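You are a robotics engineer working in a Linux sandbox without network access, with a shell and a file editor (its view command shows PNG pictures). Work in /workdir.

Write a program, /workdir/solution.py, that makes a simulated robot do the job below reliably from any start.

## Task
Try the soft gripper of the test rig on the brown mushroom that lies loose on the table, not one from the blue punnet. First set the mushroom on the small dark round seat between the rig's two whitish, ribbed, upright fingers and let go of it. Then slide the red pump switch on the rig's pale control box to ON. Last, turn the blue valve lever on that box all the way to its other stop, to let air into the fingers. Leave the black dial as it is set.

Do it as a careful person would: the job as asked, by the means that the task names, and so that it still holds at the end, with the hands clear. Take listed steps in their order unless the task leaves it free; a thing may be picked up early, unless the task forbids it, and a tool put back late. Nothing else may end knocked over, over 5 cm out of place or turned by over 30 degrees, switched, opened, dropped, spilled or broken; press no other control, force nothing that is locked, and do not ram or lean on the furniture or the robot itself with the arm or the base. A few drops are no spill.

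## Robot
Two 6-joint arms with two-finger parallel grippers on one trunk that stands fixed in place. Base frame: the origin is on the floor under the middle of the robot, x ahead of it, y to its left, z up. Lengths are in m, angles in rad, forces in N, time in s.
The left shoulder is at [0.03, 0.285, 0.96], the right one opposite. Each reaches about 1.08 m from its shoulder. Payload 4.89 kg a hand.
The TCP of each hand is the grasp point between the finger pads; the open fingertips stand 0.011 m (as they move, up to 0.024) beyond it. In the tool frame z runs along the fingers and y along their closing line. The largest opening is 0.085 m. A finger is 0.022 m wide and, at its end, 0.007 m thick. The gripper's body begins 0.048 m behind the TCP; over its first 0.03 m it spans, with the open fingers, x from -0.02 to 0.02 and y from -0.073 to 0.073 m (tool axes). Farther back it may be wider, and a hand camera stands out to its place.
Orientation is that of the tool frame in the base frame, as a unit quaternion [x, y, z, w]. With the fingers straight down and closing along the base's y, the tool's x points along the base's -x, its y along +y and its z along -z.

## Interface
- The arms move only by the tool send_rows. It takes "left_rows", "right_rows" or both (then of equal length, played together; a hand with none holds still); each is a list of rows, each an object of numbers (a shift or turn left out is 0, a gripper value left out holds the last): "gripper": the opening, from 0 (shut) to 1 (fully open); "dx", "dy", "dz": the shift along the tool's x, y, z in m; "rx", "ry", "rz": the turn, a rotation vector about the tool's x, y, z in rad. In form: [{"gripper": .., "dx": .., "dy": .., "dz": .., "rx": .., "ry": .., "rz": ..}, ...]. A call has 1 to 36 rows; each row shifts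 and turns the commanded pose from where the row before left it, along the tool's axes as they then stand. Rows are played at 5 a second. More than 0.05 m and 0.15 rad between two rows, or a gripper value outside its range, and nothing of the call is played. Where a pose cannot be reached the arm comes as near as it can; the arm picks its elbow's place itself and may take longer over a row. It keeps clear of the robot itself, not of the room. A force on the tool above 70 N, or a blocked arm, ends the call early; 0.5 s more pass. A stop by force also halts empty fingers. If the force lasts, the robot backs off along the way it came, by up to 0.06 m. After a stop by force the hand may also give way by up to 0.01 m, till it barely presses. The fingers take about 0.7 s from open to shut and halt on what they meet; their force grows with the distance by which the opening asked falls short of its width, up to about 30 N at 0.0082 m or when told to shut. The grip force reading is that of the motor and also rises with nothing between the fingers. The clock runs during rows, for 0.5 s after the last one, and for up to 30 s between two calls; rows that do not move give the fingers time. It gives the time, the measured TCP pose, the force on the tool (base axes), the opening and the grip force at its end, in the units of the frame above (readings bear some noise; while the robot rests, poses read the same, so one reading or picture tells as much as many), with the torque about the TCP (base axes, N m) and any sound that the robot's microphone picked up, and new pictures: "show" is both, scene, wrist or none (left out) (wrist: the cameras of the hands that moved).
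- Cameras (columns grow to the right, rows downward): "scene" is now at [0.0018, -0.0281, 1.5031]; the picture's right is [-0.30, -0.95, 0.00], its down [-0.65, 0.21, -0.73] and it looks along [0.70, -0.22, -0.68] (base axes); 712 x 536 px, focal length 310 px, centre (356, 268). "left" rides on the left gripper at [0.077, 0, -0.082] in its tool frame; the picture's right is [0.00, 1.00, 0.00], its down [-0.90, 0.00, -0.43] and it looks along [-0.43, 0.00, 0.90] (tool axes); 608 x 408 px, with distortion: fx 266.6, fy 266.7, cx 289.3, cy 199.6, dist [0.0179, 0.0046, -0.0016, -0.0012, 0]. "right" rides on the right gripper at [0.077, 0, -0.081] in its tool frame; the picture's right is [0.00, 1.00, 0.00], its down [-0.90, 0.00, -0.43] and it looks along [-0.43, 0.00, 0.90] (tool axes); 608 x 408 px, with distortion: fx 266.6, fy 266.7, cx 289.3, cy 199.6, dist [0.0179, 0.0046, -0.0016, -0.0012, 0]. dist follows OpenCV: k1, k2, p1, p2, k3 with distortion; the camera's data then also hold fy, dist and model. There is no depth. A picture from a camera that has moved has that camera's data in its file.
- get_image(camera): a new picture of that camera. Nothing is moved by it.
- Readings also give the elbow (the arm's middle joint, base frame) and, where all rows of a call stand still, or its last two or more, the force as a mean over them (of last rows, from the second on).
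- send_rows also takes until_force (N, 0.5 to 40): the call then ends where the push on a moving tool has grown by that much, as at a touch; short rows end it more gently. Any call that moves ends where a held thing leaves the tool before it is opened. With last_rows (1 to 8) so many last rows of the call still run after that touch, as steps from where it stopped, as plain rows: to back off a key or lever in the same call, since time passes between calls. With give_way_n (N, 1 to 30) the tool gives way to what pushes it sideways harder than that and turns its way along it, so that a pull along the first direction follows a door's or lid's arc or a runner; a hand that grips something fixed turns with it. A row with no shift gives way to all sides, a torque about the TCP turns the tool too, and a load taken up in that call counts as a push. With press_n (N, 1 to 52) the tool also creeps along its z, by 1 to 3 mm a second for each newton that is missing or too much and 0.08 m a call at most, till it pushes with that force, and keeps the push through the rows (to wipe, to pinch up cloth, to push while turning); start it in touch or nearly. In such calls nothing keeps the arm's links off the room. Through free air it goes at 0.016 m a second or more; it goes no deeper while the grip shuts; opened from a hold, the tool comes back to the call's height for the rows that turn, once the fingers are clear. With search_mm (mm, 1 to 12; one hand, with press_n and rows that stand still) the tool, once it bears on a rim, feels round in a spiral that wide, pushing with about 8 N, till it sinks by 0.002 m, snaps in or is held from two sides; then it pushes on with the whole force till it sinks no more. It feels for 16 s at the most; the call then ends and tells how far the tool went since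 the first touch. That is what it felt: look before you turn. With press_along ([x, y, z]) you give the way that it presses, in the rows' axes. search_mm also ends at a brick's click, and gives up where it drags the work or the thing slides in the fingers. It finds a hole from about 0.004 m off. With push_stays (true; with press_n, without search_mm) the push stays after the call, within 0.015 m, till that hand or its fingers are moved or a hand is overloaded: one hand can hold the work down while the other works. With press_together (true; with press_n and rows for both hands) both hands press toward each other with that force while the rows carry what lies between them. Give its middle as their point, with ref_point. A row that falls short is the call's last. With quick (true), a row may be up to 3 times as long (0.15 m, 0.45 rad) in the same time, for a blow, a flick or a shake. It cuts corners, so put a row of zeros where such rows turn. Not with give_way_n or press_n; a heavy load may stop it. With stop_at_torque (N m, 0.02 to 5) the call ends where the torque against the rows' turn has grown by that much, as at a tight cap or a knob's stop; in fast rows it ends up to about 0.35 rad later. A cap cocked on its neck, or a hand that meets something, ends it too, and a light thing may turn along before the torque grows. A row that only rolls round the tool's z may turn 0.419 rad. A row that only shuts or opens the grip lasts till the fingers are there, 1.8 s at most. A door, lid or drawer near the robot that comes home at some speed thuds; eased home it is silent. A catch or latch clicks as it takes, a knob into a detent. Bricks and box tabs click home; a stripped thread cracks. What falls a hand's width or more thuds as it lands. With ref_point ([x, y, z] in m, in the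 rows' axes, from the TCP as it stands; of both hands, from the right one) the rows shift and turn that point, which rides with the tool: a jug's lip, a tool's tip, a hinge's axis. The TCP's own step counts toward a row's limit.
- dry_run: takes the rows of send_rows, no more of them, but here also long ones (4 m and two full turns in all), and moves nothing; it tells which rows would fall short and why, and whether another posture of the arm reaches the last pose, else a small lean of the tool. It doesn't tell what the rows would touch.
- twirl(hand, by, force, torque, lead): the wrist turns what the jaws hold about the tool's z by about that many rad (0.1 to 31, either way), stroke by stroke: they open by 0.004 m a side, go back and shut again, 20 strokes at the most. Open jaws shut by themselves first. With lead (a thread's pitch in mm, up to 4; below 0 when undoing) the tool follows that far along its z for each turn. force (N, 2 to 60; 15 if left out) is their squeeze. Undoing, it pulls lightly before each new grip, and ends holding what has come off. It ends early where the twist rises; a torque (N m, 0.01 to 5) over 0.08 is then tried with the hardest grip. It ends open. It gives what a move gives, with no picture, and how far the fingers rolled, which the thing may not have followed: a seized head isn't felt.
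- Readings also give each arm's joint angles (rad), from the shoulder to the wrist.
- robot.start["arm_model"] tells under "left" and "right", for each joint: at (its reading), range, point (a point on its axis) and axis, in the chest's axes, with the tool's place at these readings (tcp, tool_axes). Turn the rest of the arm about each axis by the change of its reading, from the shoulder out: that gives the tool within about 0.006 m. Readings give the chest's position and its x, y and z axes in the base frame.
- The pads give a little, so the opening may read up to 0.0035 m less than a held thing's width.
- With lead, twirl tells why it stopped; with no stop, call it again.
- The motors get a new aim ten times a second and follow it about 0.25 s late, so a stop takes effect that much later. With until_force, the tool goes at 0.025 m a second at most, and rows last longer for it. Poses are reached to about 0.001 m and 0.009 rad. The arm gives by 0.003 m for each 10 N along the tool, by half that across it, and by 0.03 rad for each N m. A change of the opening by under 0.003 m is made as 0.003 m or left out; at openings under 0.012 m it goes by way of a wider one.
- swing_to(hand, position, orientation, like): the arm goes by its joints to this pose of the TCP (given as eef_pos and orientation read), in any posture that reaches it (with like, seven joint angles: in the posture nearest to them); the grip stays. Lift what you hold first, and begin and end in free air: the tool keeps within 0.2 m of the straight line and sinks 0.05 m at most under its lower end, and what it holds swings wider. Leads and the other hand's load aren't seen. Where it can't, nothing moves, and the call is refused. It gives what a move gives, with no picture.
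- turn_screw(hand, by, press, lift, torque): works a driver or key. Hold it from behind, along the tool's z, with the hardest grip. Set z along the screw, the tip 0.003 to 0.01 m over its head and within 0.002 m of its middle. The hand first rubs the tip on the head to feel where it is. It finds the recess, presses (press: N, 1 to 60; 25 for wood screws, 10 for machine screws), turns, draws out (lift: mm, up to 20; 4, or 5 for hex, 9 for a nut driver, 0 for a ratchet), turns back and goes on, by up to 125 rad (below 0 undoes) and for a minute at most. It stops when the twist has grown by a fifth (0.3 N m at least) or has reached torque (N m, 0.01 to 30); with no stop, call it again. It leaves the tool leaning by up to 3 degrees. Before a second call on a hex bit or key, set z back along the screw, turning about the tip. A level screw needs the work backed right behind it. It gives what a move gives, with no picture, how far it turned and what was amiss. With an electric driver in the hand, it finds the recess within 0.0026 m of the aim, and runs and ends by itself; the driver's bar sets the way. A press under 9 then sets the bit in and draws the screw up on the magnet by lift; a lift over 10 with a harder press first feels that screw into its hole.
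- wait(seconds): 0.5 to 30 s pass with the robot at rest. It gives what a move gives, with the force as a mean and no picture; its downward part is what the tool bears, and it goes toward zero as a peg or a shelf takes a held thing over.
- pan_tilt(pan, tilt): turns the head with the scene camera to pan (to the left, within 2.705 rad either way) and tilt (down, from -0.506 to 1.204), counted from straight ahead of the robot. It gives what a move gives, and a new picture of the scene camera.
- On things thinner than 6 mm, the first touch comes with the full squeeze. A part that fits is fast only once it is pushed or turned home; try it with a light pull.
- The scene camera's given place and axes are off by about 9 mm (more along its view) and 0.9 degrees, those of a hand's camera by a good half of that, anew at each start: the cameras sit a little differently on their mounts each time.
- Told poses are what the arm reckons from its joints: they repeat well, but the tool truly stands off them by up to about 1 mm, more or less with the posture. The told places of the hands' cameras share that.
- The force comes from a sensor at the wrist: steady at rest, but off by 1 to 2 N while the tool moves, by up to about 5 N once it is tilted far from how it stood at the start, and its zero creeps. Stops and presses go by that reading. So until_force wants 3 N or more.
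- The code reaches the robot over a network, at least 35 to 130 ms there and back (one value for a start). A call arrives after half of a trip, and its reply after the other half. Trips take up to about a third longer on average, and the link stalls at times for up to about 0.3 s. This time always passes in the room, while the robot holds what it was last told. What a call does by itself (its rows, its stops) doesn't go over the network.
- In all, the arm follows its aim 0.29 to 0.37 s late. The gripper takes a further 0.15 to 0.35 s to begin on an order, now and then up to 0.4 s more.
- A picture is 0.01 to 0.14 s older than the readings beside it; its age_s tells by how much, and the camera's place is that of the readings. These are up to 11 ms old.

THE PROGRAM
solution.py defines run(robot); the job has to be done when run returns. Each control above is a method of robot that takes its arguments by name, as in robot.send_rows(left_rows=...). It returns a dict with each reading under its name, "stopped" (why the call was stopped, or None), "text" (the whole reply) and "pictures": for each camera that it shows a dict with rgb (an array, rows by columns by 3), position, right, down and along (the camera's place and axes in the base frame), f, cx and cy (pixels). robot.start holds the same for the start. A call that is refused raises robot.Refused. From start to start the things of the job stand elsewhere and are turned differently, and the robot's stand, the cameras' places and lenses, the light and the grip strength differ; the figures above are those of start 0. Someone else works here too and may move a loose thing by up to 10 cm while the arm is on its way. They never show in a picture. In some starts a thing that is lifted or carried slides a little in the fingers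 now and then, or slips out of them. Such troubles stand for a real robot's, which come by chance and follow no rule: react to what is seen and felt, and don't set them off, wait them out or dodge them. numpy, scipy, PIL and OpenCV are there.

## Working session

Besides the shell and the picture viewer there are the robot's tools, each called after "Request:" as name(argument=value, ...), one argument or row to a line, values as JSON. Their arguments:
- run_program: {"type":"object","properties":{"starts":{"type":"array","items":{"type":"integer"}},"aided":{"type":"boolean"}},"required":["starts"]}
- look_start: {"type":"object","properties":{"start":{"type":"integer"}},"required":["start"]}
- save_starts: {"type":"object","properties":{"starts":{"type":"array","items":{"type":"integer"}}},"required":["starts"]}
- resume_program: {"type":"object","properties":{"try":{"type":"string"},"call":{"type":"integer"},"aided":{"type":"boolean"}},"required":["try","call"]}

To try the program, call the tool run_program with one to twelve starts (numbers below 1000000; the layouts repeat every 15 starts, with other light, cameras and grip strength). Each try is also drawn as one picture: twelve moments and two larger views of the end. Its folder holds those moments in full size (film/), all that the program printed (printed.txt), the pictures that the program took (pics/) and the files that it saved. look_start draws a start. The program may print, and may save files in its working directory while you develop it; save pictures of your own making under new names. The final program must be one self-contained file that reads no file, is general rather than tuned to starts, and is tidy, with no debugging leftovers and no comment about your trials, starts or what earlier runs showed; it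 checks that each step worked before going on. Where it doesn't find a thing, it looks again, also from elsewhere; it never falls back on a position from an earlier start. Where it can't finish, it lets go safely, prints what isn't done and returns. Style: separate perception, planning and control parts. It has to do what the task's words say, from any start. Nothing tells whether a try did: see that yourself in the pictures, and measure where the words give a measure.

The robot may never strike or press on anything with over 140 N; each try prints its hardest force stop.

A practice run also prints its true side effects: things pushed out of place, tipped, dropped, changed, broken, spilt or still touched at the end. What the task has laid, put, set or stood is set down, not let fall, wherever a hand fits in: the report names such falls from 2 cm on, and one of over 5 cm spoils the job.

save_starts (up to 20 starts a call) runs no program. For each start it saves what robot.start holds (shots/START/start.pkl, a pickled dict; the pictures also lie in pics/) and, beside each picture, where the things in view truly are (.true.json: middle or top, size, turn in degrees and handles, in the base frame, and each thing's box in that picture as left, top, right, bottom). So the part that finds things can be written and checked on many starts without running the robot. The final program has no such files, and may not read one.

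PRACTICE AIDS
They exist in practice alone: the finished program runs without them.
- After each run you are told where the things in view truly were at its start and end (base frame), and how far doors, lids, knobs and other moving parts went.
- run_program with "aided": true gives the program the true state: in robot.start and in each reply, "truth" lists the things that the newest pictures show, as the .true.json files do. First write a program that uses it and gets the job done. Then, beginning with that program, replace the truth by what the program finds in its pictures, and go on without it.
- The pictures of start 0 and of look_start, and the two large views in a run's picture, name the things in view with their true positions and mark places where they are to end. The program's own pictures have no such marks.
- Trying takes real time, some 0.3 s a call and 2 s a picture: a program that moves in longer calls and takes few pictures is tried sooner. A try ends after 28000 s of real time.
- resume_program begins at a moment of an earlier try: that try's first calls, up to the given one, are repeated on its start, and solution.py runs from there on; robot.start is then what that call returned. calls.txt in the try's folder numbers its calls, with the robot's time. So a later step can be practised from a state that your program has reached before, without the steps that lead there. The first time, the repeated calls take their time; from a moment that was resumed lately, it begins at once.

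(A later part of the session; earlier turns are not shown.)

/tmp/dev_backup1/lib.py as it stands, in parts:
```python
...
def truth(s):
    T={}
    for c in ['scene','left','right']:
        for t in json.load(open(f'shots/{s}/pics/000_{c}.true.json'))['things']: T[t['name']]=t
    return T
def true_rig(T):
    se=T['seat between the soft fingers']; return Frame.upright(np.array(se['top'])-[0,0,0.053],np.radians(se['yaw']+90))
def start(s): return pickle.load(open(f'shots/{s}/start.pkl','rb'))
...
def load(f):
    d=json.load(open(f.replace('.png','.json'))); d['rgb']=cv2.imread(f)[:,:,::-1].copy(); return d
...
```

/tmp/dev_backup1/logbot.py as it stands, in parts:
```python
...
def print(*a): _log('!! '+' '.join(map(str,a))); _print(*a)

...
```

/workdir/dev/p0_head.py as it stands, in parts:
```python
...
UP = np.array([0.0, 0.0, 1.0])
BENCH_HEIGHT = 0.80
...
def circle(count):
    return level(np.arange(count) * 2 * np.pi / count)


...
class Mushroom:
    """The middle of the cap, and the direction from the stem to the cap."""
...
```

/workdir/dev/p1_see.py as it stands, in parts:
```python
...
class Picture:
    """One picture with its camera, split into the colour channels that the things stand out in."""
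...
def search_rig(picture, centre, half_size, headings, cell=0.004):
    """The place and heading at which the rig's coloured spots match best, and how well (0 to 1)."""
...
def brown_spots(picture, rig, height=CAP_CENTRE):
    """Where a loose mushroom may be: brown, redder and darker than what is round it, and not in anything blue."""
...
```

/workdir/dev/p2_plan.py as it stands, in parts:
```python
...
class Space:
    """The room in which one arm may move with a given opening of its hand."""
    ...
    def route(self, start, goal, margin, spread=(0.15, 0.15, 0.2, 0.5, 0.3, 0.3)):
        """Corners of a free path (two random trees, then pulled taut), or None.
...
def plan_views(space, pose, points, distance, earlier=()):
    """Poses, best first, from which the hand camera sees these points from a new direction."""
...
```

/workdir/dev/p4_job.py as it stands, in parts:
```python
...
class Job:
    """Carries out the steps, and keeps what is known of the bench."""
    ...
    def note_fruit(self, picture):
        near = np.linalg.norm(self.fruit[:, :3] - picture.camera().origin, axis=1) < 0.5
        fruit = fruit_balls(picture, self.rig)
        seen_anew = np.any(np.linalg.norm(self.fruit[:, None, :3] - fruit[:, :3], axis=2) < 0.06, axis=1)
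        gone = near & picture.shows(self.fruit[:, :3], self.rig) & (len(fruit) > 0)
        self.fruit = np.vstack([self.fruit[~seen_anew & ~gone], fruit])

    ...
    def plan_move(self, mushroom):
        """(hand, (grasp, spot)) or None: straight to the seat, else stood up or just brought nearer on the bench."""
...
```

Request:
run_program(
  starts=[109,110,111,112,113,114,115,2008,31419,77002],
)

```text
start 109: the program ran to its end; ended at 162 s after 83 calls; force stops 0; side effects: none; picture: runs/037_start109/film.png
truly, at the start (base frame, m): brown mushroom middle [0.895, 0.069, 0.819], turned -68.0 degrees; seat between the soft fingers top [0.739, -0.039, 0.853], turned 135.0 degrees; air pump switch middle [0.68, -0.209, 0.897], slid to 0.0 (shut 0.0, open 0.016); air valve middle [0.576, -0.116, 0.901], turned to -50.0 degrees (shut -50.0, open 50.0); tester lever middle [0.649, 0.197, 1.122], turned to -0.0 degrees (shut 0.0, open 90.0); finger rig plug middle [0.441, -0.018, 0.915], turned 135.0 degrees; force gauge middle [0.749, 0.225, 1.042], slid to -0.0 (shut 0.0, open 0.065); pressure regulator middle [0.624, -0.161, 0.898], turned to 120.0 degrees (shut 0.0, open 270.0); right soft finger tip middle [0.707, -0.006, 0.908], turned to -0.0 degrees (shut 0.0, open 40.0); finger rig cord middle [0.497, -0.015, 0.818]; right soft finger upper link middle [0.706, -0.006, 0.885], turned to -0.1 degrees (shut 0.0, open 40.0)
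truly, at the end (base frame, m): brown mushroom middle [0.741, -0.04, 0.873], turned -141.0 degrees; seat between the soft fingers top [0.739, -0.039, 0.853], turned 135.0 degrees; air pump switch middle [0.668, -0.22, 0.897], slid to 0.016 (shut 0.0, open 0.016); air valve middle [0.562, -0.103, 0.901], turned to 50.0 degrees (shut -50.0, open 50.0)
truly, parts that move: air pump switch slides from 0 (shut) to 16 (open) mm: 0 at the start, 0 to 16 on the way, 16 at the end; air valve turns from -50 (shut) to 50 (open) degrees: -50 at the start, -50 to 50 on the way, 50 at the end; tester lever turns from 0 (shut) to 90 (open) degrees: -0 at the start, -0 to -0 on the way, -0 at the end; force gauge slides from 0 (shut) to 65 (open) mm: -0 at the start, -0 to -0 on the way, -0 at the end; pressure regulator turns from 0 (shut) to 270 (open) degrees: 120 at the start, 120 to 120 on the way, 120 at the end; right soft finger tip turns from 0 (shut) to 40 (open) degrees: -0 at the start, -0 to 12.8 on the way, 12.8 at the end; right soft finger upper link turns from 0 (shut) to 40 (open) degrees: -0.1 at the start, -0.1 to 12.2 on the way, 12.2 at the end; left soft finger tip turns from 0 (shut) to 40 (open) degrees: -0 at the start, -0 to 12.8 on the way, 12.8 at the end
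Done: the mushroom is on the seat, the pump is on and the valve is open.

start 110: the program ran to its end; ended at 192 s after 81 calls; force stops 0; side effects: none; picture: runs/037_start110/film.png
truly, at the start (base frame, m): brown mushroom middle [0.806, 0.368, 0.819], turned -51.0 degrees; seat between the soft fingers top [0.675, -0.18, 0.853], turned -135.0 degrees; air pump switch middle [0.845, -0.24, 0.897], slid to 0.0 (shut 0.0, open 0.016); air valve middle [0.753, -0.343, 0.901], turned to -50.0 degrees (shut -50.0, open 50.0); tester lever middle [0.439, -0.27, 1.122], turned to -0.0 degrees (shut 0.0, open 90.0); force gauge middle [0.411, -0.171, 1.042], slid to -0.0 (shut 0.0, open 0.065); gauge power key middle [0.399, -0.136, 0.995], slid to -0.0 (shut 0.0, open 0.002); finger rig plug middle [0.655, -0.478, 0.915], turned -135.0 degrees; gauge zero key middle [0.376, -0.159, 0.995], slid to -0.0 (shut 0.0, open 0.002); right soft finger tip middle [0.643, -0.213, 0.908], turned to -0.0 degrees (shut 0.0, open 40.0); right soft finger upper link middle [0.642, -0.213, 0.885], turned to -0.1 degrees (shut 0.0, open 40.0); right soft finger lower link middle [0.642, -0.214, 0.862], turned to -0.1 degrees (shut 0.0, open 40.0); pressure regulator middle [0.798, -0.296, 0.898], turned to 120.0 degrees (shut 0.0, open 270.0); finger rig cord middle [0.651, -0.422, 0.818]; left soft finger tip middle [0.708, -0.148, 0.908], turned to -0.0 degrees (shut 0.0, open 40.0); right soft finger root middle [0.642, -0.213, 0.839], turned to -0.2 degrees (shut 0.0, open 40.0)
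truly, at the end (base frame, m): brown mushroom middle [0.676, -0.18, 0.873], turned -43.0 degrees; seat between the soft fingers top [0.675, -0.18, 0.853], turned -135.0 degrees; air pump switch middle [0.856, -0.251, 0.897], slid to 0.016 (shut 0.0, open 0.016); air valve middle [0.739, -0.357, 0.901], turned to 50.0 degrees (shut -50.0, open 50.0); tester lever middle [0.439, -0.27, 1.122], turned to -0.0 degrees (shut 0.0, open 90.0)
truly, parts that move: air pump switch slides from 0 (shut) to 16 (open) mm: 0 at the start, 0 to 16 on the way, 16 at the end; air valve turns from -50 (shut) to 50 (open) degrees: -50 at the start, -50 to 50 on the way, 50 at the end; tester lever turns from 0 (shut) to 90 (open) degrees: -0 at the start, -0 to -0 on the way, -0 at the end; force gauge slides from 0 (shut) to 65 (open) mm: -0 at the start, -0 to -0 on the way, -0 at the end; gauge power key slides from 0 (shut) to 2 (open) mm: -0 at the start, -0 to -0 on the way, -0 at the end; gauge zero key slides from 0 (shut) to 2 (open) mm: -0 at the start, -0 to -0 on the way, -0 at the end; right soft finger tip turns from 0 (shut) to 40 (open) degrees: -0 at the start, -0 to 12.8 on the way, 12.8 at the end; right soft finger upper link turns from 0 (shut) to 40 (open) degrees: -0.1 at the start, -0.1 to 11.9 on the way, 11.9 at the end
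Done: the mushroom is on the seat, the pump is on and the valve is open.

start 111: the program ran to its end; ended at 170 s after 96 calls; force stops 0; side effects: none; picture: runs/037_start111/film.png
truly, at the start (base frame, m): brown mushroom middle [0.966, -0.013, 0.819], turned 129.0 degrees; seat between the soft fingers top [0.668, -0.039, 0.853], turned 135.0 degrees; air pump switch middle [0.609, -0.209, 0.897], slid to 0.0 (shut 0.0, open 0.016); air valve middle [0.505, -0.116, 0.901], turned to -50.0 degrees (shut -50.0, open 50.0); tester lever middle [0.578, 0.197, 1.122], turned to -0.0 degrees (shut 0.0, open 90.0); force gauge middle [0.678, 0.225, 1.042], slid to -0.0 (shut 0.0, open 0.065); finger rig plug middle [0.37, -0.018, 0.915], turned 135.0 degrees; right soft finger tip middle [0.636, -0.006, 0.908], turned to -0.0 degrees (shut 0.0, open 40.0); right soft finger upper link middle [0.635, -0.006, 0.885], turned to -0.1 degrees (shut 0.0, open 40.0); right soft finger lower link middle [0.635, -0.006, 0.862], turned to -0.1 degrees (shut 0.0, open 40.0); finger rig cord middle [0.426, -0.015, 0.818]; right soft finger root middle [0.635, -0.006, 0.839], turned to -0.2 degrees (shut 0.0, open 40.0); pressure regulator middle [0.553, -0.161, 0.898], turned to 120.0 degrees (shut 0.0, open 270.0); left soft finger tip middle [0.701, -0.071, 0.908], turned to -0.0 degrees (shut 0.0, open 40.0); air hose middle [0.587, -0.057, 0.821]; left soft finger upper link middle [0.701, -0.072, 0.885], turned to -0.1 degrees (shut 0.0, open 40.0)
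truly, at the end (base frame, m): brown mushroom middle [0.669, -0.04, 0.873], turned 66.0 degrees; seat between the soft fingers top [0.668, -0.039, 0.853], turned 135.0 degrees; air pump switch middle [0.598, -0.22, 0.897], slid to 0.016 (shut 0.0, open 0.016); air valve middle [0.492, -0.103, 0.901], turned to 50.0 degrees (shut -50.0, open 50.0); tester lever middle [0.578, 0.197, 1.122], turned to -0.0 degrees (shut 0.0, open 90.0)
truly, parts that move: air pump switch slides from 0 (shut) to 16 (open) mm: 0 at the start, 0 to 16 on the way, 16 at the end; air valve turns from -50 (shut) to 50 (open) degrees: -50 at the start, -50 to 50 on the way, 50 at the end; tester lever turns from 0 (shut) to 90 (open) degrees: -0 at the start, -0 to -0 on the way, -0 at the end; force gauge slides from 0 (shut) to 65 (open) mm: -0 at the start, -0 to -0 on the way, -0 at the end; right soft finger tip turns from 0 (shut) to 40 (open) degrees: -0 at the start, -0 to 12.8 on the way, 12.8 at the end; right soft finger upper link turns from 0 (shut) to 40 (open) degrees: -0.1 at the start, -0.1 to 12.1 on the way, 12.1 at the end; right soft finger lower link turns from 0 (shut) to 40 (open) degrees: -0.1 at the start, -0.1 to 11 on the way, 11 at the end; right soft finger root turns from 0 (shut) to 40 (open) degrees: -0.2 at the start, -0.2 to 10.7 on the way, 9.9 at the end
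Done: the mushroom is on the seat, the pump is on and the valve is open.

start 112: the program ran to its end; ended at 200 s after 100 calls; force stops 0; side effects: none; picture: runs/037_start112/film.png
truly, at the start (base frame, m): brown mushroom middle [0.525, 0.136, 0.819], turned 119.0 degrees; seat between the soft fingers top [0.705, -0.15, 0.853], turned -90.0 degrees; air pump switch middle [0.867, -0.072, 0.897], slid to 0.0 (shut 0.0, open 0.016); air valve middle [0.875, -0.211, 0.901], turned to -50.0 degrees (shut -50.0, open 50.0); tester lever middle [0.601, -0.381, 1.122], turned to -0.0 degrees (shut 0.0, open 90.0); force gauge middle [0.511, -0.33, 1.042], slid to -0.0 (shut 0.0, open 0.065); gauge zero key middle [0.478, -0.346, 0.995], slid to -0.0 (shut 0.0, open 0.002); gauge power key middle [0.478, -0.314, 0.995], slid to -0.0 (shut 0.0, open 0.002); right soft finger tip middle [0.705, -0.196, 0.908], turned to -0.0 degrees (shut 0.0, open 40.0); right soft finger upper link middle [0.705, -0.197, 0.885], turned to -0.1 degrees (shut 0.0, open 40.0); right soft finger lower link middle [0.705, -0.197, 0.862], turned to -0.1 degrees (shut 0.0, open 40.0); finger rig plug middle [0.901, -0.375, 0.915], turned -90.0 degrees; left soft finger tip middle [0.705, -0.104, 0.908], turned to -0.0 degrees (shut 0.0, open 40.0); right soft finger root middle [0.705, -0.197, 0.839], turned to -0.2 degrees (shut 0.0, open 40.0); left soft finger upper link middle [0.705, -0.103, 0.885], turned to -0.1 degrees (shut 0.0, open 40.0); left soft finger lower link middle [0.705, -0.103, 0.862], turned to -0.1 degrees (shut 0.0, open 40.0)
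truly, at the end (base frame, m): brown mushroom middle [0.705, -0.15, 0.873], turned 121.0 degrees; seat between the soft fingers top [0.705, -0.15, 0.853], turned -90.0 degrees; air pump switch middle [0.883, -0.072, 0.897], slid to 0.016 (shut 0.0, open 0.016); air valve middle [0.875, -0.23, 0.901], turned to 50.0 degrees (shut -50.0, open 50.0); tester lever middle [0.601, -0.381, 1.122], turned to -0.0 degrees (shut 0.0, open 90.0); force gauge middle [0.511, -0.33, 1.042], slid to -0.0 (shut 0.0, open 0.065); gauge zero key middle [0.478, -0.346, 0.995], slid to -0.0 (shut 0.0, open 0.002); gauge power key middle [0.478, -0.314, 0.995], slid to -0.0 (shut 0.0, open 0.002)
truly, parts that move: air pump switch slides from 0 (shut) to 16 (open) mm: 0 at the start, 0 to 16 on the way, 16 at the end; air valve turns from -50 (shut) to 50 (open) degrees: -50 at the start, -50 to 50 on the way, 50 at the end; tester lever turns from 0 (shut) to 90 (open) degrees: -0 at the start, -0 to -0 on the way, -0 at the end; force gauge slides from 0 (shut) to 65 (open) mm: -0 at the start, -0 to -0 on the way, -0 at the end; gauge zero key slides from 0 (shut) to 2 (open) mm: -0 at the start, -0 to -0 on the way, -0 at the end; gauge power key slides from 0 (shut) to 2 (open) mm: -0 at the start, -0 to -0 on the way, -0 at the end; right soft finger tip turns from 0 (shut) to 40 (open) degrees: -0 at the start, -0 to 12.8 on the way, 12.8 at the end; right soft finger upper link turns from 0 (shut) to 40 (open) degrees: -0.1 at the start, -0.1 to 11.8 on the way, 11.8 at the end
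Looking again: the mushroom is no longer where it was.
Done: the mushroom is on the seat, the pump is on and the valve is open.

start 113: the program ran to its end; ended at 167 s after 80 calls; force stops 0; side effects: none; picture: runs/037_start113/film.png
truly, at the start (base frame, m): brown mushroom middle [0.979, -0.17, 0.819], turned 23.0 degrees; seat between the soft fingers top [0.598, 0.032, 0.853], turned 135.0 degrees; air pump switch middle [0.538, -0.138, 0.897], slid to 0.0 (shut 0.0, open 0.016); air valve middle [0.435, -0.046, 0.901], turned to -50.0 degrees (shut -50.0, open 50.0); tester lever middle [0.508, 0.268, 1.122], turned to -0.0 degrees (shut 0.0, open 90.0); force gauge middle [0.607, 0.296, 1.042], slid to -0.0 (shut 0.0, open 0.065); right soft finger tip middle [0.565, 0.064, 0.908], turned to -0.0 degrees (shut 0.0, open 40.0); right soft finger upper link middle [0.564, 0.065, 0.885], turned to -0.1 degrees (shut 0.0, open 40.0); right soft finger lower link middle [0.564, 0.065, 0.862], turned to -0.1 degrees (shut 0.0, open 40.0); left soft finger tip middle [0.63, -0.001, 0.908], turned to -0.0 degrees (shut 0.0, open 40.0); right soft finger root middle [0.564, 0.065, 0.839], turned to -0.2 degrees (shut 0.0, open 40.0); left soft finger upper link middle [0.631, -0.001, 0.885], turned to -0.1 degrees (shut 0.0, open 40.0); gauge needle middle [0.476, -0.149, 0.926], turned to -0.0 degrees (shut 0.0, open 270.0); finger rig plug middle [0.3, 0.052, 0.915], turned 135.0 degrees; left soft finger lower link middle [0.631, -0.001, 0.862], turned to -0.1 degrees (shut 0.0, open 40.0); air hose middle [0.516, 0.014, 0.821]
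truly, at the end (base frame, m): brown mushroom middle [0.598, 0.031, 0.873], turned -21.0 degrees; seat between the soft fingers top [0.598, 0.032, 0.853], turned 135.0 degrees; air pump switch middle [0.527, -0.149, 0.897], slid to 0.016 (shut 0.0, open 0.016); air valve middle [0.421, -0.032, 0.901], turned to 50.0 degrees (shut -50.0, open 50.0); tester lever middle [0.508, 0.268, 1.122], turned to -0.0 degrees (shut 0.0, open 90.0); force gauge middle [0.607, 0.296, 1.042], slid to -0.0 (shut 0.0, open 0.065)
truly, parts that move: air pump switch slides from 0 (shut) to 16 (open) mm: 0 at the start, 0 to 16 on the way, 16 at the end; air valve turns from -50 (shut) to 50 (open) degrees: -50 at the start, -50 to 50 on the way, 50 at the end; tester lever turns from 0 (shut) to 90 (open) degrees: -0 at the start, -0 to -0 on the way, -0 at the end; force gauge slides from 0 (shut) to 65 (open) mm: -0 at the start, -0 to -0 on the way, -0 at the end; right soft finger tip turns from 0 (shut) to 40 (open) degrees: -0 at the start, -0 to 12.8 on the way, 12.8 at the end; right soft finger upper link turns from 0 (shut) to 40 (open) degrees: -0.1 at the start, -0.1 to 12 on the way, 12 at the end; right soft finger lower link turns from 0 (shut) to 40 (open) degrees: -0.1 at the start, -0.1 to 10.4 on the way, 10.4 at the end; left soft finger tip turns from 0 (shut) to 40 (open) degrees: -0 at the start, -0 to 12.8 on the way, 12.8 at the end
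Done: the mushroom is on the seat, the pump is on and the valve is open.

start 114: the program ran to its end; ended at 184 s after 89 calls; force stops 0; side effects: none; picture: runs/037_start114/film.png
truly, at the start (base frame, m): brown mushroom middle [0.342, 0.252, 0.819], turned 167.0 degrees; seat between the soft fingers top [0.655, -0.1, 0.853], turned -90.0 degrees; air pump switch middle [0.817, -0.022, 0.897], slid to 0.0 (shut 0.0, open 0.016); air valve middle [0.825, -0.161, 0.901], turned to -50.0 degrees (shut -50.0, open 50.0); tester lever middle [0.552, -0.331, 1.122], turned to -0.0 degrees (shut 0.0, open 90.0); force gauge middle [0.461, -0.28, 1.042], slid to -0.0 (shut 0.0, open 0.065); gauge power key middle [0.428, -0.264, 0.995], slid to -0.0 (shut 0.0, open 0.002); gauge zero key middle [0.428, -0.296, 0.995], slid to -0.0 (shut 0.0, open 0.002); right soft finger tip middle [0.655, -0.146, 0.908], turned to -0.0 degrees (shut 0.0, open 40.0); right soft finger upper link middle [0.655, -0.147, 0.885], turned to -0.1 degrees (shut 0.0, open 40.0); left soft finger tip middle [0.655, -0.054, 0.908], turned to -0.0 degrees (shut 0.0, open 40.0); left soft finger upper link middle [0.655, -0.053, 0.885], turned to -0.1 degrees (shut 0.0, open 40.0); right soft finger lower link middle [0.655, -0.147, 0.862], turned to -0.1 degrees (shut 0.0, open 40.0); left soft finger lower link middle [0.655, -0.053, 0.862], turned to -0.1 degrees (shut 0.0, open 40.0); right soft finger root middle [0.655, -0.147, 0.839], turned to -0.2 degrees (shut 0.0, open 40.0); left soft finger root middle [0.655, -0.053, 0.839], turned to -0.2 degrees (shut 0.0, open 40.0)
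truly, at the end (base frame, m): brown mushroom middle [0.655, -0.098, 0.873], turned 107.0 degrees; seat between the soft fingers top [0.655, -0.1, 0.853], turned -90.0 degrees; air pump switch middle [0.833, -0.022, 0.897], slid to 0.016 (shut 0.0, open 0.016); air valve middle [0.825, -0.18, 0.901], turned to 50.0 degrees (shut -50.0, open 50.0); tester lever middle [0.552, -0.331, 1.122], turned to -0.0 degrees (shut 0.0, open 90.0); force gauge middle [0.461, -0.28, 1.042], slid to -0.0 (shut 0.0, open 0.065); gauge zero key middle [0.428, -0.296, 0.995], slid to -0.0 (shut 0.0, open 0.002); gauge power key middle [0.428, -0.264, 0.995], slid to -0.0 (shut 0.0, open 0.002)
truly, parts that move: air pump switch slides from 0 (shut) to 16 (open) mm: 0 at the start, 0 to 16 on the way, 16 at the end; air valve turns from -50 (shut) to 50 (open) degrees: -50 at the start, -50 to 50 on the way, 50 at the end; tester lever turns from 0 (shut) to 90 (open) degrees: -0 at the start, -0 to -0 on the way, -0 at the end; force gauge slides from 0 (shut) to 65 (open) mm: -0 at the start, -0 to -0 on the way, -0 at the end; gauge power key slides from 0 (shut) to 2 (open) mm: -0 at the start, -0 to -0 on the way, -0 at the end; gauge zero key slides from 0 (shut) to 2 (open) mm: -0 at the start, -0 to -0 on the way, -0 at the end; right soft finger tip turns from 0 (shut) to 40 (open) degrees: -0 at the start, -0 to 12.8 on the way, 12.8 at the end; right soft finger upper link turns from 0 (shut) to 40 (open) degrees: -0.1 at the start, -0.1 to 12.1 on the way, 12.1 at the end
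Done: the mushroom is on the seat, the pump is on and the valve is open.

start 115: the program ran to its end; ended at 170 s after 81 calls; force stops 0; side effects: none; picture: runs/037_start115/film.png
truly, at the start (base frame, m): brown mushroom middle [0.334, 0.505, 0.819], turned 71.0 degrees; seat between the soft fingers top [0.655, -0.15, 0.853], turned -90.0 degrees; air pump switch middle [0.817, -0.072, 0.897], slid to 0.0 (shut 0.0, open 0.016); air valve middle [0.825, -0.211, 0.901], turned to -50.0 degrees (shut -50.0, open 50.0); tester lever middle [0.551, -0.381, 1.122], turned to -0.0 degrees (shut 0.0, open 90.0); force gauge middle [0.461, -0.33, 1.042], slid to -0.0 (shut 0.0, open 0.065); gauge power key middle [0.428, -0.314, 0.995], slid to -0.0 (shut 0.0, open 0.002); gauge zero key middle [0.428, -0.346, 0.995], slid to -0.0 (shut 0.0, open 0.002); right soft finger tip middle [0.655, -0.196, 0.908], turned to -0.0 degrees (shut 0.0, open 40.0); right soft finger upper link middle [0.655, -0.197, 0.885], turned to -0.1 degrees (shut 0.0, open 40.0); left soft finger tip middle [0.655, -0.104, 0.908], turned to -0.0 degrees (shut 0.0, open 40.0); right soft finger lower link middle [0.655, -0.197, 0.862], turned to -0.1 degrees (shut 0.0, open 40.0); left soft finger upper link middle [0.655, -0.103, 0.885], turned to -0.1 degrees (shut 0.0, open 40.0); right soft finger root middle [0.655, -0.197, 0.839], turned to -0.2 degrees (shut 0.0, open 40.0); left soft finger lower link middle [0.655, -0.103, 0.862], turned to -0.1 degrees (shut 0.0, open 40.0); left soft finger root middle [0.655, -0.103, 0.839], turned to -0.2 degrees (shut 0.0, open 40.0)
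truly, at the end (base frame, m): brown mushroom middle [0.655, -0.149, 0.873], turned 139.0 degrees; seat between the soft fingers top [0.655, -0.15, 0.853], turned -90.0 degrees; air pump switch middle [0.833, -0.072, 0.897], slid to 0.016 (shut 0.0, open 0.016); air valve middle [0.825, -0.23, 0.901], turned to 50.0 degrees (shut -50.0, open 50.0); tester lever middle [0.551, -0.381, 1.122], turned to -0.0 degrees (shut 0.0, open 90.0); force gauge middle [0.461, -0.33, 1.042], slid to -0.0 (shut 0.0, open 0.065); gauge zero key middle [0.428, -0.346, 0.995], slid to -0.0 (shut 0.0, open 0.002); gauge power key middle [0.428, -0.314, 0.995], slid to -0.0 (shut 0.0, open 0.002)
truly, parts that move: air pump switch slides from 0 (shut) to 16 (open) mm: 0 at the start, 0 to 16 on the way, 16 at the end; air valve turns from -50 (shut) to 50 (open) degrees: -50 at the start, -50 to 50 on the way, 50 at the end; tester lever turns from 0 (shut) to 90 (open) degrees: -0 at the start, -0 to -0 on the way, -0 at the end; force gauge slides from 0 (shut) to 65 (open) mm: -0 at the start, -0 to -0 on the way, -0 at the end; gauge power key slides from 0 (shut) to 2 (open) mm: -0 at the start, -0 to -0 on the way, -0 at the end; gauge zero key slides from 0 (shut) to 2 (open) mm: -0 at the start, -0 to -0 on the way, -0 at the end; right soft finger tip turns from 0 (shut) to 40 (open) degrees: -0 at the start, -0 to 12.8 on the way, 12.8 at the end; right soft finger upper link turns from 0 (shut) to 40 (open) degrees: -0.1 at the start, -0.1 to 11.9 on the way, 11.9 at the end
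Done: the mushroom is on the seat, the pump is on and the valve is open.

start 2008: the program ran to its end; ended at 33 s after 10 calls; force stops 0; side effects: none; picture: runs/037_start2008/film.png
truly, at the start (base frame, m): brown mushroom middle [1.023, 0.027, 0.819], turned -4.0 degrees; seat between the soft fingers top [0.668, 0.032, 0.853], turned 135.0 degrees; air pump switch middle [0.609, -0.138, 0.897], slid to 0.0 (shut 0.0, open 0.016); air valve middle [0.505, -0.046, 0.901], turned to -50.0 degrees (shut -50.0, open 50.0); tester lever middle [0.578, 0.268, 1.122], turned to -0.0 degrees (shut 0.0, open 90.0); force gauge middle [0.678, 0.296, 1.042], slid to -0.0 (shut 0.0, open 0.065); right soft finger tip middle [0.636, 0.064, 0.908], turned to -0.0 degrees (shut 0.0, open 40.0); right soft finger upper link middle [0.635, 0.065, 0.885], turned to -0.1 degrees (shut 0.0, open 40.0); finger rig plug middle [0.37, 0.052, 0.915], turned 135.0 degrees; right soft finger lower link middle [0.635, 0.065, 0.862], turned to -0.1 degrees (shut 0.0, open 40.0); gauge needle middle [0.547, -0.149, 0.926], turned to -0.0 degrees (shut 0.0, open 270.0); left soft finger tip middle [0.701, -0.001, 0.908], turned to -0.0 degrees (shut 0.0, open 40.0); right soft finger root middle [0.635, 0.065, 0.839], turned to -0.2 degrees (shut 0.0, open 40.0); left soft finger upper link middle [0.701, -0.001, 0.885], turned to -0.1 degrees (shut 0.0, open 40.0); pressure regulator middle [0.553, -0.091, 0.898], turned to 120.0 degrees (shut 0.0, open 270.0); air hose middle [0.587, 0.014, 0.821]
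truly, at the end (base frame, m): brown mushroom middle [1.023, 0.027, 0.819], turned -4.0 degrees; seat between the soft fingers top [0.668, 0.032, 0.853], turned 135.0 degrees; air pump switch middle [0.609, -0.138, 0.897], slid to 0.0 (shut 0.0, open 0.016); air valve middle [0.505, -0.046, 0.901], turned to -50.0 degrees (shut -50.0, open 50.0); tester lever middle [0.578, 0.268, 1.122], turned to -0.0 degrees (shut 0.0, open 90.0)
truly, parts that move: air pump switch slides from 0 (shut) to 16 (open) mm: 0 at the start, 0 to 0 on the way, 0 at the end; air valve turns from -50 (shut) to 50 (open) degrees: -50 at the start, -50 to -50 on the way, -50 at the end; tester lever turns from 0 (shut) to 90 (open) degrees: -0 at the start, -0 to -0 on the way, -0 at the end; force gauge slides from 0 (shut) to 65 (open) mm: -0 at the start, -0 to -0 on the way, -0 at the end; right soft finger tip turns from 0 (shut) to 40 (open) degrees: -0 at the start, -0 to -0 on the way, -0 at the end; right soft finger upper link turns from 0 (shut) to 40 (open) degrees: -0.1 at the start, -0.1 to -0.1 on the way, -0.1 at the end; right soft finger lower link turns from 0 (shut) to 40 (open) degrees: -0.1 at the start, -0.1 to -0.1 on the way, -0.1 at the end; gauge needle turns from 0 (shut) to 270 (open) degrees: -0 at the start, -0 to -0 on the way, -0 at the end
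Looking again: the left hand has no free way.
Looking again: the left hand has no free way.
Looking again: the left hand has no free way.
Looking again: the left hand has no free way.
Looking again: the left hand has no free way.
Looking again: the left hand has no free way.
Looking again: the left hand has no free way.
Looking again: the left hand has no free way.
Looking again: the left hand has no free way.
Looking again: the left hand has no free way.
Looking again: the left hand has no free way.
Looking again: the left hand has no free way.
Looking again: the left hand has no free way.
Looking again: the left hand has no free way.
Looking again: the left hand has no free way.
Looking again: the left hand has no free way.
Stopped: the loose mushroom was not found, or could not be brought to the seat. Not done: set the mushroom on the seat; slide the pump switch to ON; turn the valve lever to its other stop; have the mushroom stay on the seat; take the hands clear.

start 31419: the program ran to its end; ended at 194 s after 92 calls; force stops 0; side effects: none; picture: runs/037_start31419/film.png
truly, at the start (base frame, m): brown mushroom middle [0.342, 0.252, 0.819], turned 167.0 degrees; seat between the soft fingers top [0.655, -0.1, 0.853], turned -90.0 degrees; air pump switch middle [0.817, -0.022, 0.897], slid to 0.0 (shut 0.0, open 0.016); air valve middle [0.825, -0.161, 0.901], turned to -50.0 degrees (shut -50.0, open 50.0); tester lever middle [0.552, -0.331, 1.122], turned to -0.0 degrees (shut 0.0, open 90.0); force gauge middle [0.461, -0.28, 1.042], slid to -0.0 (shut 0.0, open 0.065); gauge zero key middle [0.428, -0.296, 0.995], slid to -0.0 (shut 0.0, open 0.002); gauge power key middle [0.428, -0.264, 0.995], slid to -0.0 (shut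 0.0, open 0.002); right soft finger tip middle [0.655, -0.146, 0.908], turned to -0.0 degrees (shut 0.0, open 40.0); right soft finger upper link middle [0.655, -0.147, 0.885], turned to -0.1 degrees (shut 0.0, open 40.0); left soft finger tip middle [0.655, -0.054, 0.908], turned to -0.0 degrees (shut 0.0, open 40.0); right soft finger lower link middle [0.655, -0.147, 0.862], turned to -0.1 degrees (shut 0.0, open 40.0)
truly, at the end (base frame, m): brown mushroom middle [0.655, -0.098, 0.873], turned 105.0 degrees; seat between the soft fingers top [0.655, -0.1, 0.853], turned -90.0 degrees; air pump switch middle [0.833, -0.022, 0.897], slid to 0.016 (shut 0.0, open 0.016); air valve middle [0.825, -0.18, 0.901], turned to 50.0 degrees (shut -50.0, open 50.0); tester lever middle [0.552, -0.331, 1.122], turned to -0.0 degrees (shut 0.0, open 90.0); force gauge middle [0.461, -0.28, 1.042], slid to -0.0 (shut 0.0, open 0.065); gauge zero key middle [0.428, -0.296, 0.995], slid to -0.0 (shut 0.0, open 0.002); gauge power key middle [0.428, -0.264, 0.995], slid to -0.0 (shut 0.0, open 0.002)
truly, parts that move: air pump switch slides from 0 (shut) to 16 (open) mm: 0 at the start, 0 to 16 on the way, 16 at the end; air valve turns from -50 (shut) to 50 (open) degrees: -50 at the start, -50 to 50 on the way, 50 at the end; tester lever turns from 0 (shut) to 90 (open) degrees: -0 at the start, -0 to -0 on the way, -0 at the end; force gauge slides from 0 (shut) to 65 (open) mm: -0 at the start, -0 to -0 on the way, -0 at the end; gauge zero key slides from 0 (shut) to 2 (open) mm: -0 at the start, -0 to -0 on the way, -0 at the end; gauge power key slides from 0 (shut) to 2 (open) mm: -0 at the start, -0 to -0 on the way, -0 at the end; right soft finger tip turns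 from 0 (shut) to 40 (open) degrees: -0 at the start, -0 to 12.8 on the way, 12.8 at the end; right soft finger upper link turns from 0 (shut) to 40 (open) degrees: -0.1 at the start, -0.1 to 12 on the way, 12 at the end
Done: the mushroom is on the seat, the pump is on and the valve is open.

start 77002: the program ran to its end; ended at 187 s after 92 calls; force stops 0; side effects: none; picture: runs/037_start77002/film.png
truly, at the start (base frame, m): brown mushroom middle [0.525, 0.136, 0.819], turned 119.0 degrees; seat between the soft fingers top [0.705, -0.15, 0.853], turned -90.0 degrees; air pump switch middle [0.867, -0.072, 0.897], slid to 0.0 (shut 0.0, open 0.016); air valve middle [0.875, -0.211, 0.901], turned to -50.0 degrees (shut -50.0, open 50.0); force gauge middle [0.511, -0.33, 1.042], slid to -0.0 (shut 0.0, open 0.065); tester lever middle [0.601, -0.381, 1.122], turned to -0.0 degrees (shut 0.0, open 90.0); gauge power key middle [0.478, -0.314, 0.995], slid to -0.0 (shut 0.0, open 0.002); gauge zero key middle [0.478, -0.346, 0.995], slid to -0.0 (shut 0.0, open 0.002); left soft finger tip middle [0.705, -0.104, 0.908], turned to -0.0 degrees (shut 0.0, open 40.0); right soft finger tip middle [0.705, -0.196, 0.908], turned to -0.0 degrees (shut 0.0, open 40.0)
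truly, at the end (base frame, m): brown mushroom middle [0.705, -0.151, 0.873], turned 111.0 degrees; seat between the soft fingers top [0.705, -0.15, 0.853], turned -90.0 degrees; air pump switch middle [0.883, -0.072, 0.897], slid to 0.016 (shut 0.0, open 0.016); air valve middle [0.875, -0.23, 0.901], turned to 50.0 degrees (shut -50.0, open 50.0); tester lever middle [0.601, -0.381, 1.122], turned to -0.0 degrees (shut 0.0, open 90.0); force gauge middle [0.511, -0.33, 1.042], slid to -0.0 (shut 0.0, open 0.065); gauge zero key middle [0.478, -0.346, 0.995], slid to -0.0 (shut 0.0, open 0.002); gauge power key middle [0.478, -0.314, 0.995], slid to -0.0 (shut 0.0, open 0.002)
truly, parts that move: air pump switch slides from 0 (shut) to 16 (open) mm: 0 at the start, 0 to 16 on the way, 16 at the end; air valve turns from -50 (shut) to 50 (open) degrees: -50 at the start, -50 to 50 on the way, 50 at the end; force gauge slides from 0 (shut) to 65 (open) mm: -0 at the start, -0 to -0 on the way, -0 at the end; tester lever turns from 0 (shut) to 90 (open) degrees: -0 at the start, -0 to -0 on the way, -0 at the end; gauge power key slides from 0 (shut) to 2 (open) mm: -0 at the start, -0 to -0 on the way, -0 at the end; gauge zero key slides from 0 (shut) to 2 (open) mm: -0 at the start, -0 to -0 on the way, -0 at the end; left soft finger tip turns from 0 (shut) to 40 (open) degrees: -0 at the start, -0 to 12.8 on the way, 12.8 at the end; right soft finger tip turns from 0 (shut) to 40 (open) degrees: -0 at the start, -0 to 12.8 on the way, 12.8 at the end
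Done: the mushroom is on the seat, the pump is on and the valve is open.
```

```bash
cd /workdir; cat runs/037_start2008/calls.txt | cut -c1-200; ls runs/037_start2008/pics; cat dev/lib.py; cat dev/t18.py
```

```text
1 3.9 s send_rows
2 7.1 s send_rows
3 7.1 s get_image
4 14.1 s send_rows
5 15.1 s wait
6 15.2 s get_image
7 19.7 s send_rows
8 20.8 s wait
9 20.8 s get_image
10 33.1 s send_rows
000_left.json
000_left.png
000_right.json
000_right.png
000_scene.json
000_scene.png
004_scene.json
004_scene.png
008_left.json
008_left.png
012_left.json
012_left.png
import pickle,time,json,glob,sys
exec(compile(''.join(open(f'dev/{n}.py').read() for n in ('p0_head','p1_see','p2_plan','p3_ctrl','p4_job')),'parts','exec'))
np.set_printoptions(suppress=True,linewidth=200)
def truth(s):
    T={}
    for c in ['scene','left','right']:
        for t in json.load(open(f'shots/{s}/pics/000_{c}.true.json'))['things']: T[t['name']]=t
    return T
def true_rig(T):
    se=T['seat between the soft fingers']; return Frame.upright(np.array(se['top'])-[0,0,0.053],np.radians(se['yaw']+90))
def start(s): return pickle.load(open(f'shots/{s}/start.pkl','rb'))
def tool_of(rd,h): return Frame(np.array(rd[h+'_eef_pos']),Rotation.from_quat(rd[h+'_orientation']).as_matrix())
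def load(f):
    d=json.load(open(f.replace('.png','.json'))); d['rgb']=cv2.imread(f)[:,:,::-1].copy(); return d
def shots(run):
    """(picture data, readings, truth, cam) of a logged run"""
    S=pickle.load(open(run+'/shots.pkl','rb')); out=[]
    files={c:sorted(glob.glob(run+f'/pics/*_{c}.png')) for c in('scene','left','right')}
    for s in S:
        f=files[s['cam']].pop(0); s['file']=f; out.append(s)
    return out
def bright(d,g=0.6): return np.ascontiguousarray((255*(d['rgb'][:,:,::-1]/255.)**g).astype(np.uint8))
def draw(im,pic,parts,frame,mount,col=(0,255,0),S=1):
    for part in parts:
        pts,n=outline(pic,part,frame,mount); px=pic.project(frame.out(pts),mount)
        for p,q in zip(px,n):
            p=(p+0.5)*S-0.5
            if np.all(np.abs(p)<5000): cv2.circle(im,tuple(np.round(p).astype(int)),0 if S==1 else 1,col,-1)
def hand_pic(s,mount=np.zeros(6)):
    d=load(s['file']); h=s['cam']; tool=tool_of(s['readings'],h)
    return Picture(d,mount,tool,finger_balls(tool,min(s['readings'][h+'_gripper_width'],0.085))),d
exec(open('dev/lib.py').read())
class R: pass
for s in map(int,sys.argv[1:]):
    T=truth(s); rig=true_rig(T); r=R(); r.start=start(s); job=Job(r); job.rig=rig
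    job.space=lambda hand,opening,avoid=False,**o: Space(hand.arm,rig,job.fruit,opening,**o)
    c0=np.array(T['brown mushroom']['centre']); o=f'{s:2d}: '; bad=[]
    for rad in (0.055,0.095):
      for a in np.radians(np.arange(0,360,30)+(15 if rad>.07 else 0)):
        c=c0+rad*level(a); c[2]=0.8228; q=rig.into(c)
        d=min(np.linalg.norm(c-[.03,y,.96]) for y in(.285,-.285))
        if q[0]<-0.345 or ground_under(c+UP*.03,rig,0.024)>0 or d>1.06: o+='.'; continue
        mv=job.plan_move(Mushroom(c,UP))
        o+=(('S' if mv[1][1][2]>0.83 else mv[0].name[0]) if mv else 'X')
        if not mv: bad.append((q[:2].round(2).tolist(),round(d,2)))
      o+=' '
    print(o,bad,flush=True)
```

View /workdir/runs/037_start2008/film.png

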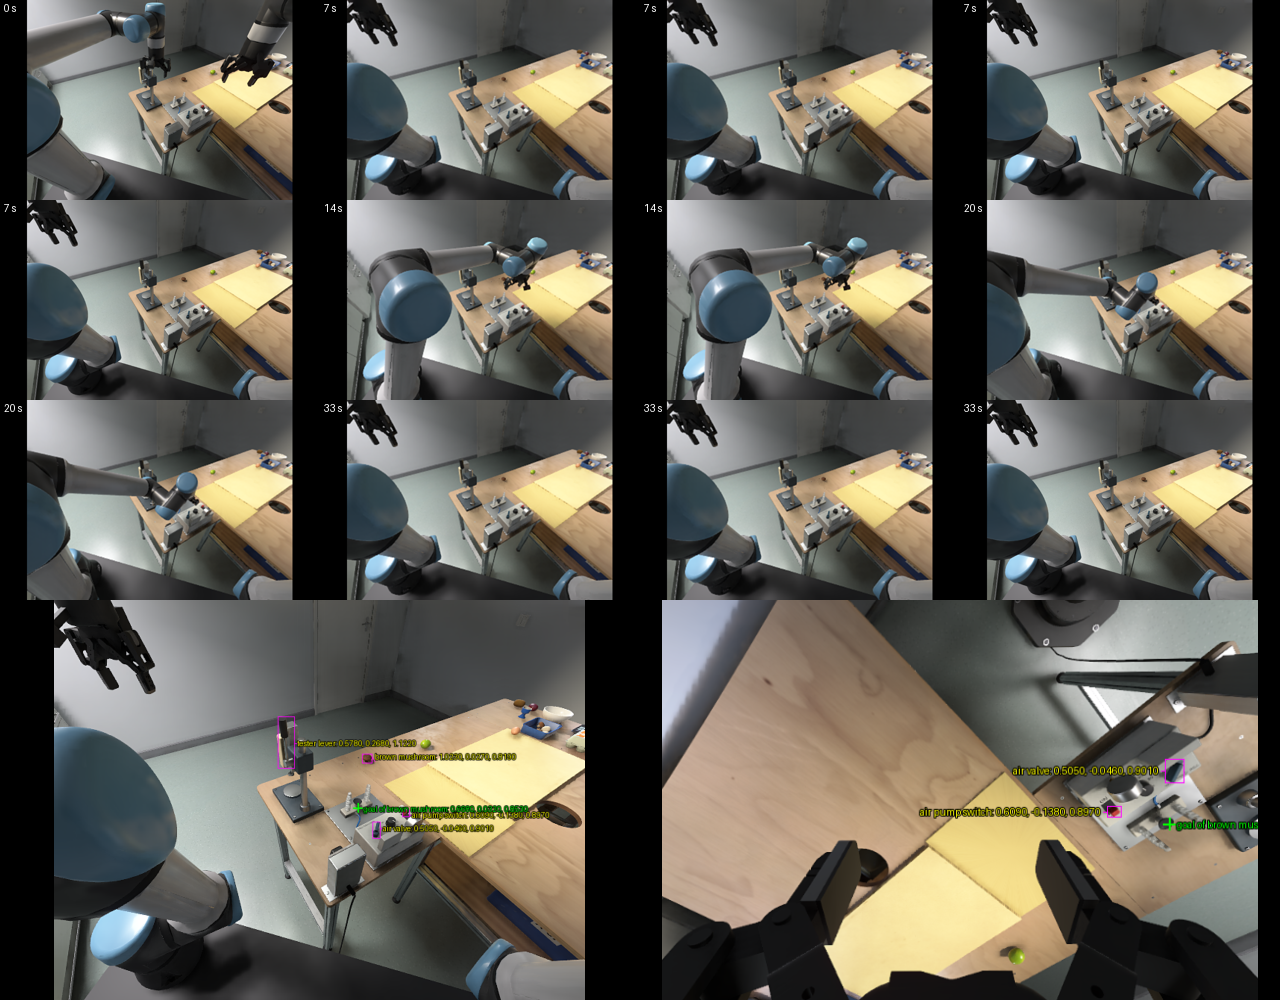

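```bash
cd /workdir; cat > dev/t21.py <<'EOF'
exec(open('dev/lib.py').read())
class R: pass
s=13
T=truth(s); trig=true_rig(T); r=R(); r.start=start(s); job=Job(r)
pic=Picture(load('runs/037_start2008/pics/004_scene.png'))
rig,score=search_rig(pic,np.array([0.6,0,BENCH_HEIGHT]),0.75,np.radians(np.arange(0,360,3)))
print(rig.origin,np.degrees(rig.heading),score,trig.origin)
job.rig=rig; job.note_fruit(pic); print(job.fruit)
sp=brown_spots(pic,rig); print(sp)
job.last_seen=sp[0]
job.space=lambda hand,opening,avoid=False,**o: Space(hand.arm,job.rig,job.fruit,opening,**o)
print(job.plan_move(Mushroom(sp[0],UP)))
job.rig=trig
for h in job.hands:
    space=job.space(h,0.085)
    for d in (0.21,0.27,0.35):
        v=plan_views(space,h.arm.park,sp[0]+0.02*circle(4),d)
        print(h.name,d,np.round(v,2).tolist(),[bool(space.route(h.arm.park,g,0.012)) for g in v])
EOF
python3 dev/t21.py
```

```text
[0.686 0.042 0.8  ] -131.99999999999997 0.9336506 [0.668 0.032 0.8  ]
[[ 1.29501375 -0.27588123  0.8228      0.0712426 ]
 [ 1.33501375 -0.28788123  0.8228      0.07217255]]
[array([1.07901375, 0.02811877, 0.8228    ])]
None
left 0.21 [] []
left 0.27 [[0.89, -0.06, 0.98, -2.7, -0.9, 0.0], [0.88, -0.06, 0.97, -2.4, -0.9, 0.3], [0.89, -0.07, 0.97, -3.0, -0.9, -0.3], [1.0, 0.22, 0.98, -1.5, 0.9, 0.3]] [True, True, True, True]
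left 0.35 [[0.94, 0.2, 1.11, -0.9, 0.6, 0.0], [0.95, 0.19, 1.12, 0.6, 0.0, -0.6], [0.95, 0.23, 1.1, -0.6, 0.6, -0.3], [0.8, -0.06, 1.03, 0.3, 0.9, 0.0]] [True, True, True, True]
right 0.21 [[1.0, -0.04, 0.9, -2.1, -0.6, 0.3], [1.02, -0.02, 0.92, 0.6, 0.9, 0.0], [1.0, -0.02, 0.91, -1.8, -0.3, 0.6], [1.02, -0.03, 0.92, -0.3, 0.6, 0.6]] [True, True, True, True]
right 0.27 [[0.99, -0.02, 0.98, 0.0, 0.6, 0.3], [0.99, -0.01, 0.98, 0.9, 0.6, -0.3], [0.98, 0.0, 0.98, -0.3, 0.6, 0.3], [0.99, -0.04, 0.97, -0.6, 0.3, 0.6]] [True, True, True, True]
right 0.35 [[0.94, -0.01, 1.04, 0.3, 0.6, 0.0], [0.96, -0.05, 1.04, 0.6, 0.6, 0.0], [0.94, -0.04, 1.03, 0.0, 0.6, 0.3], [0.92, 0.0, 1.03, -0.3, 0.6, 0.3]] [True, True, True, True]
```

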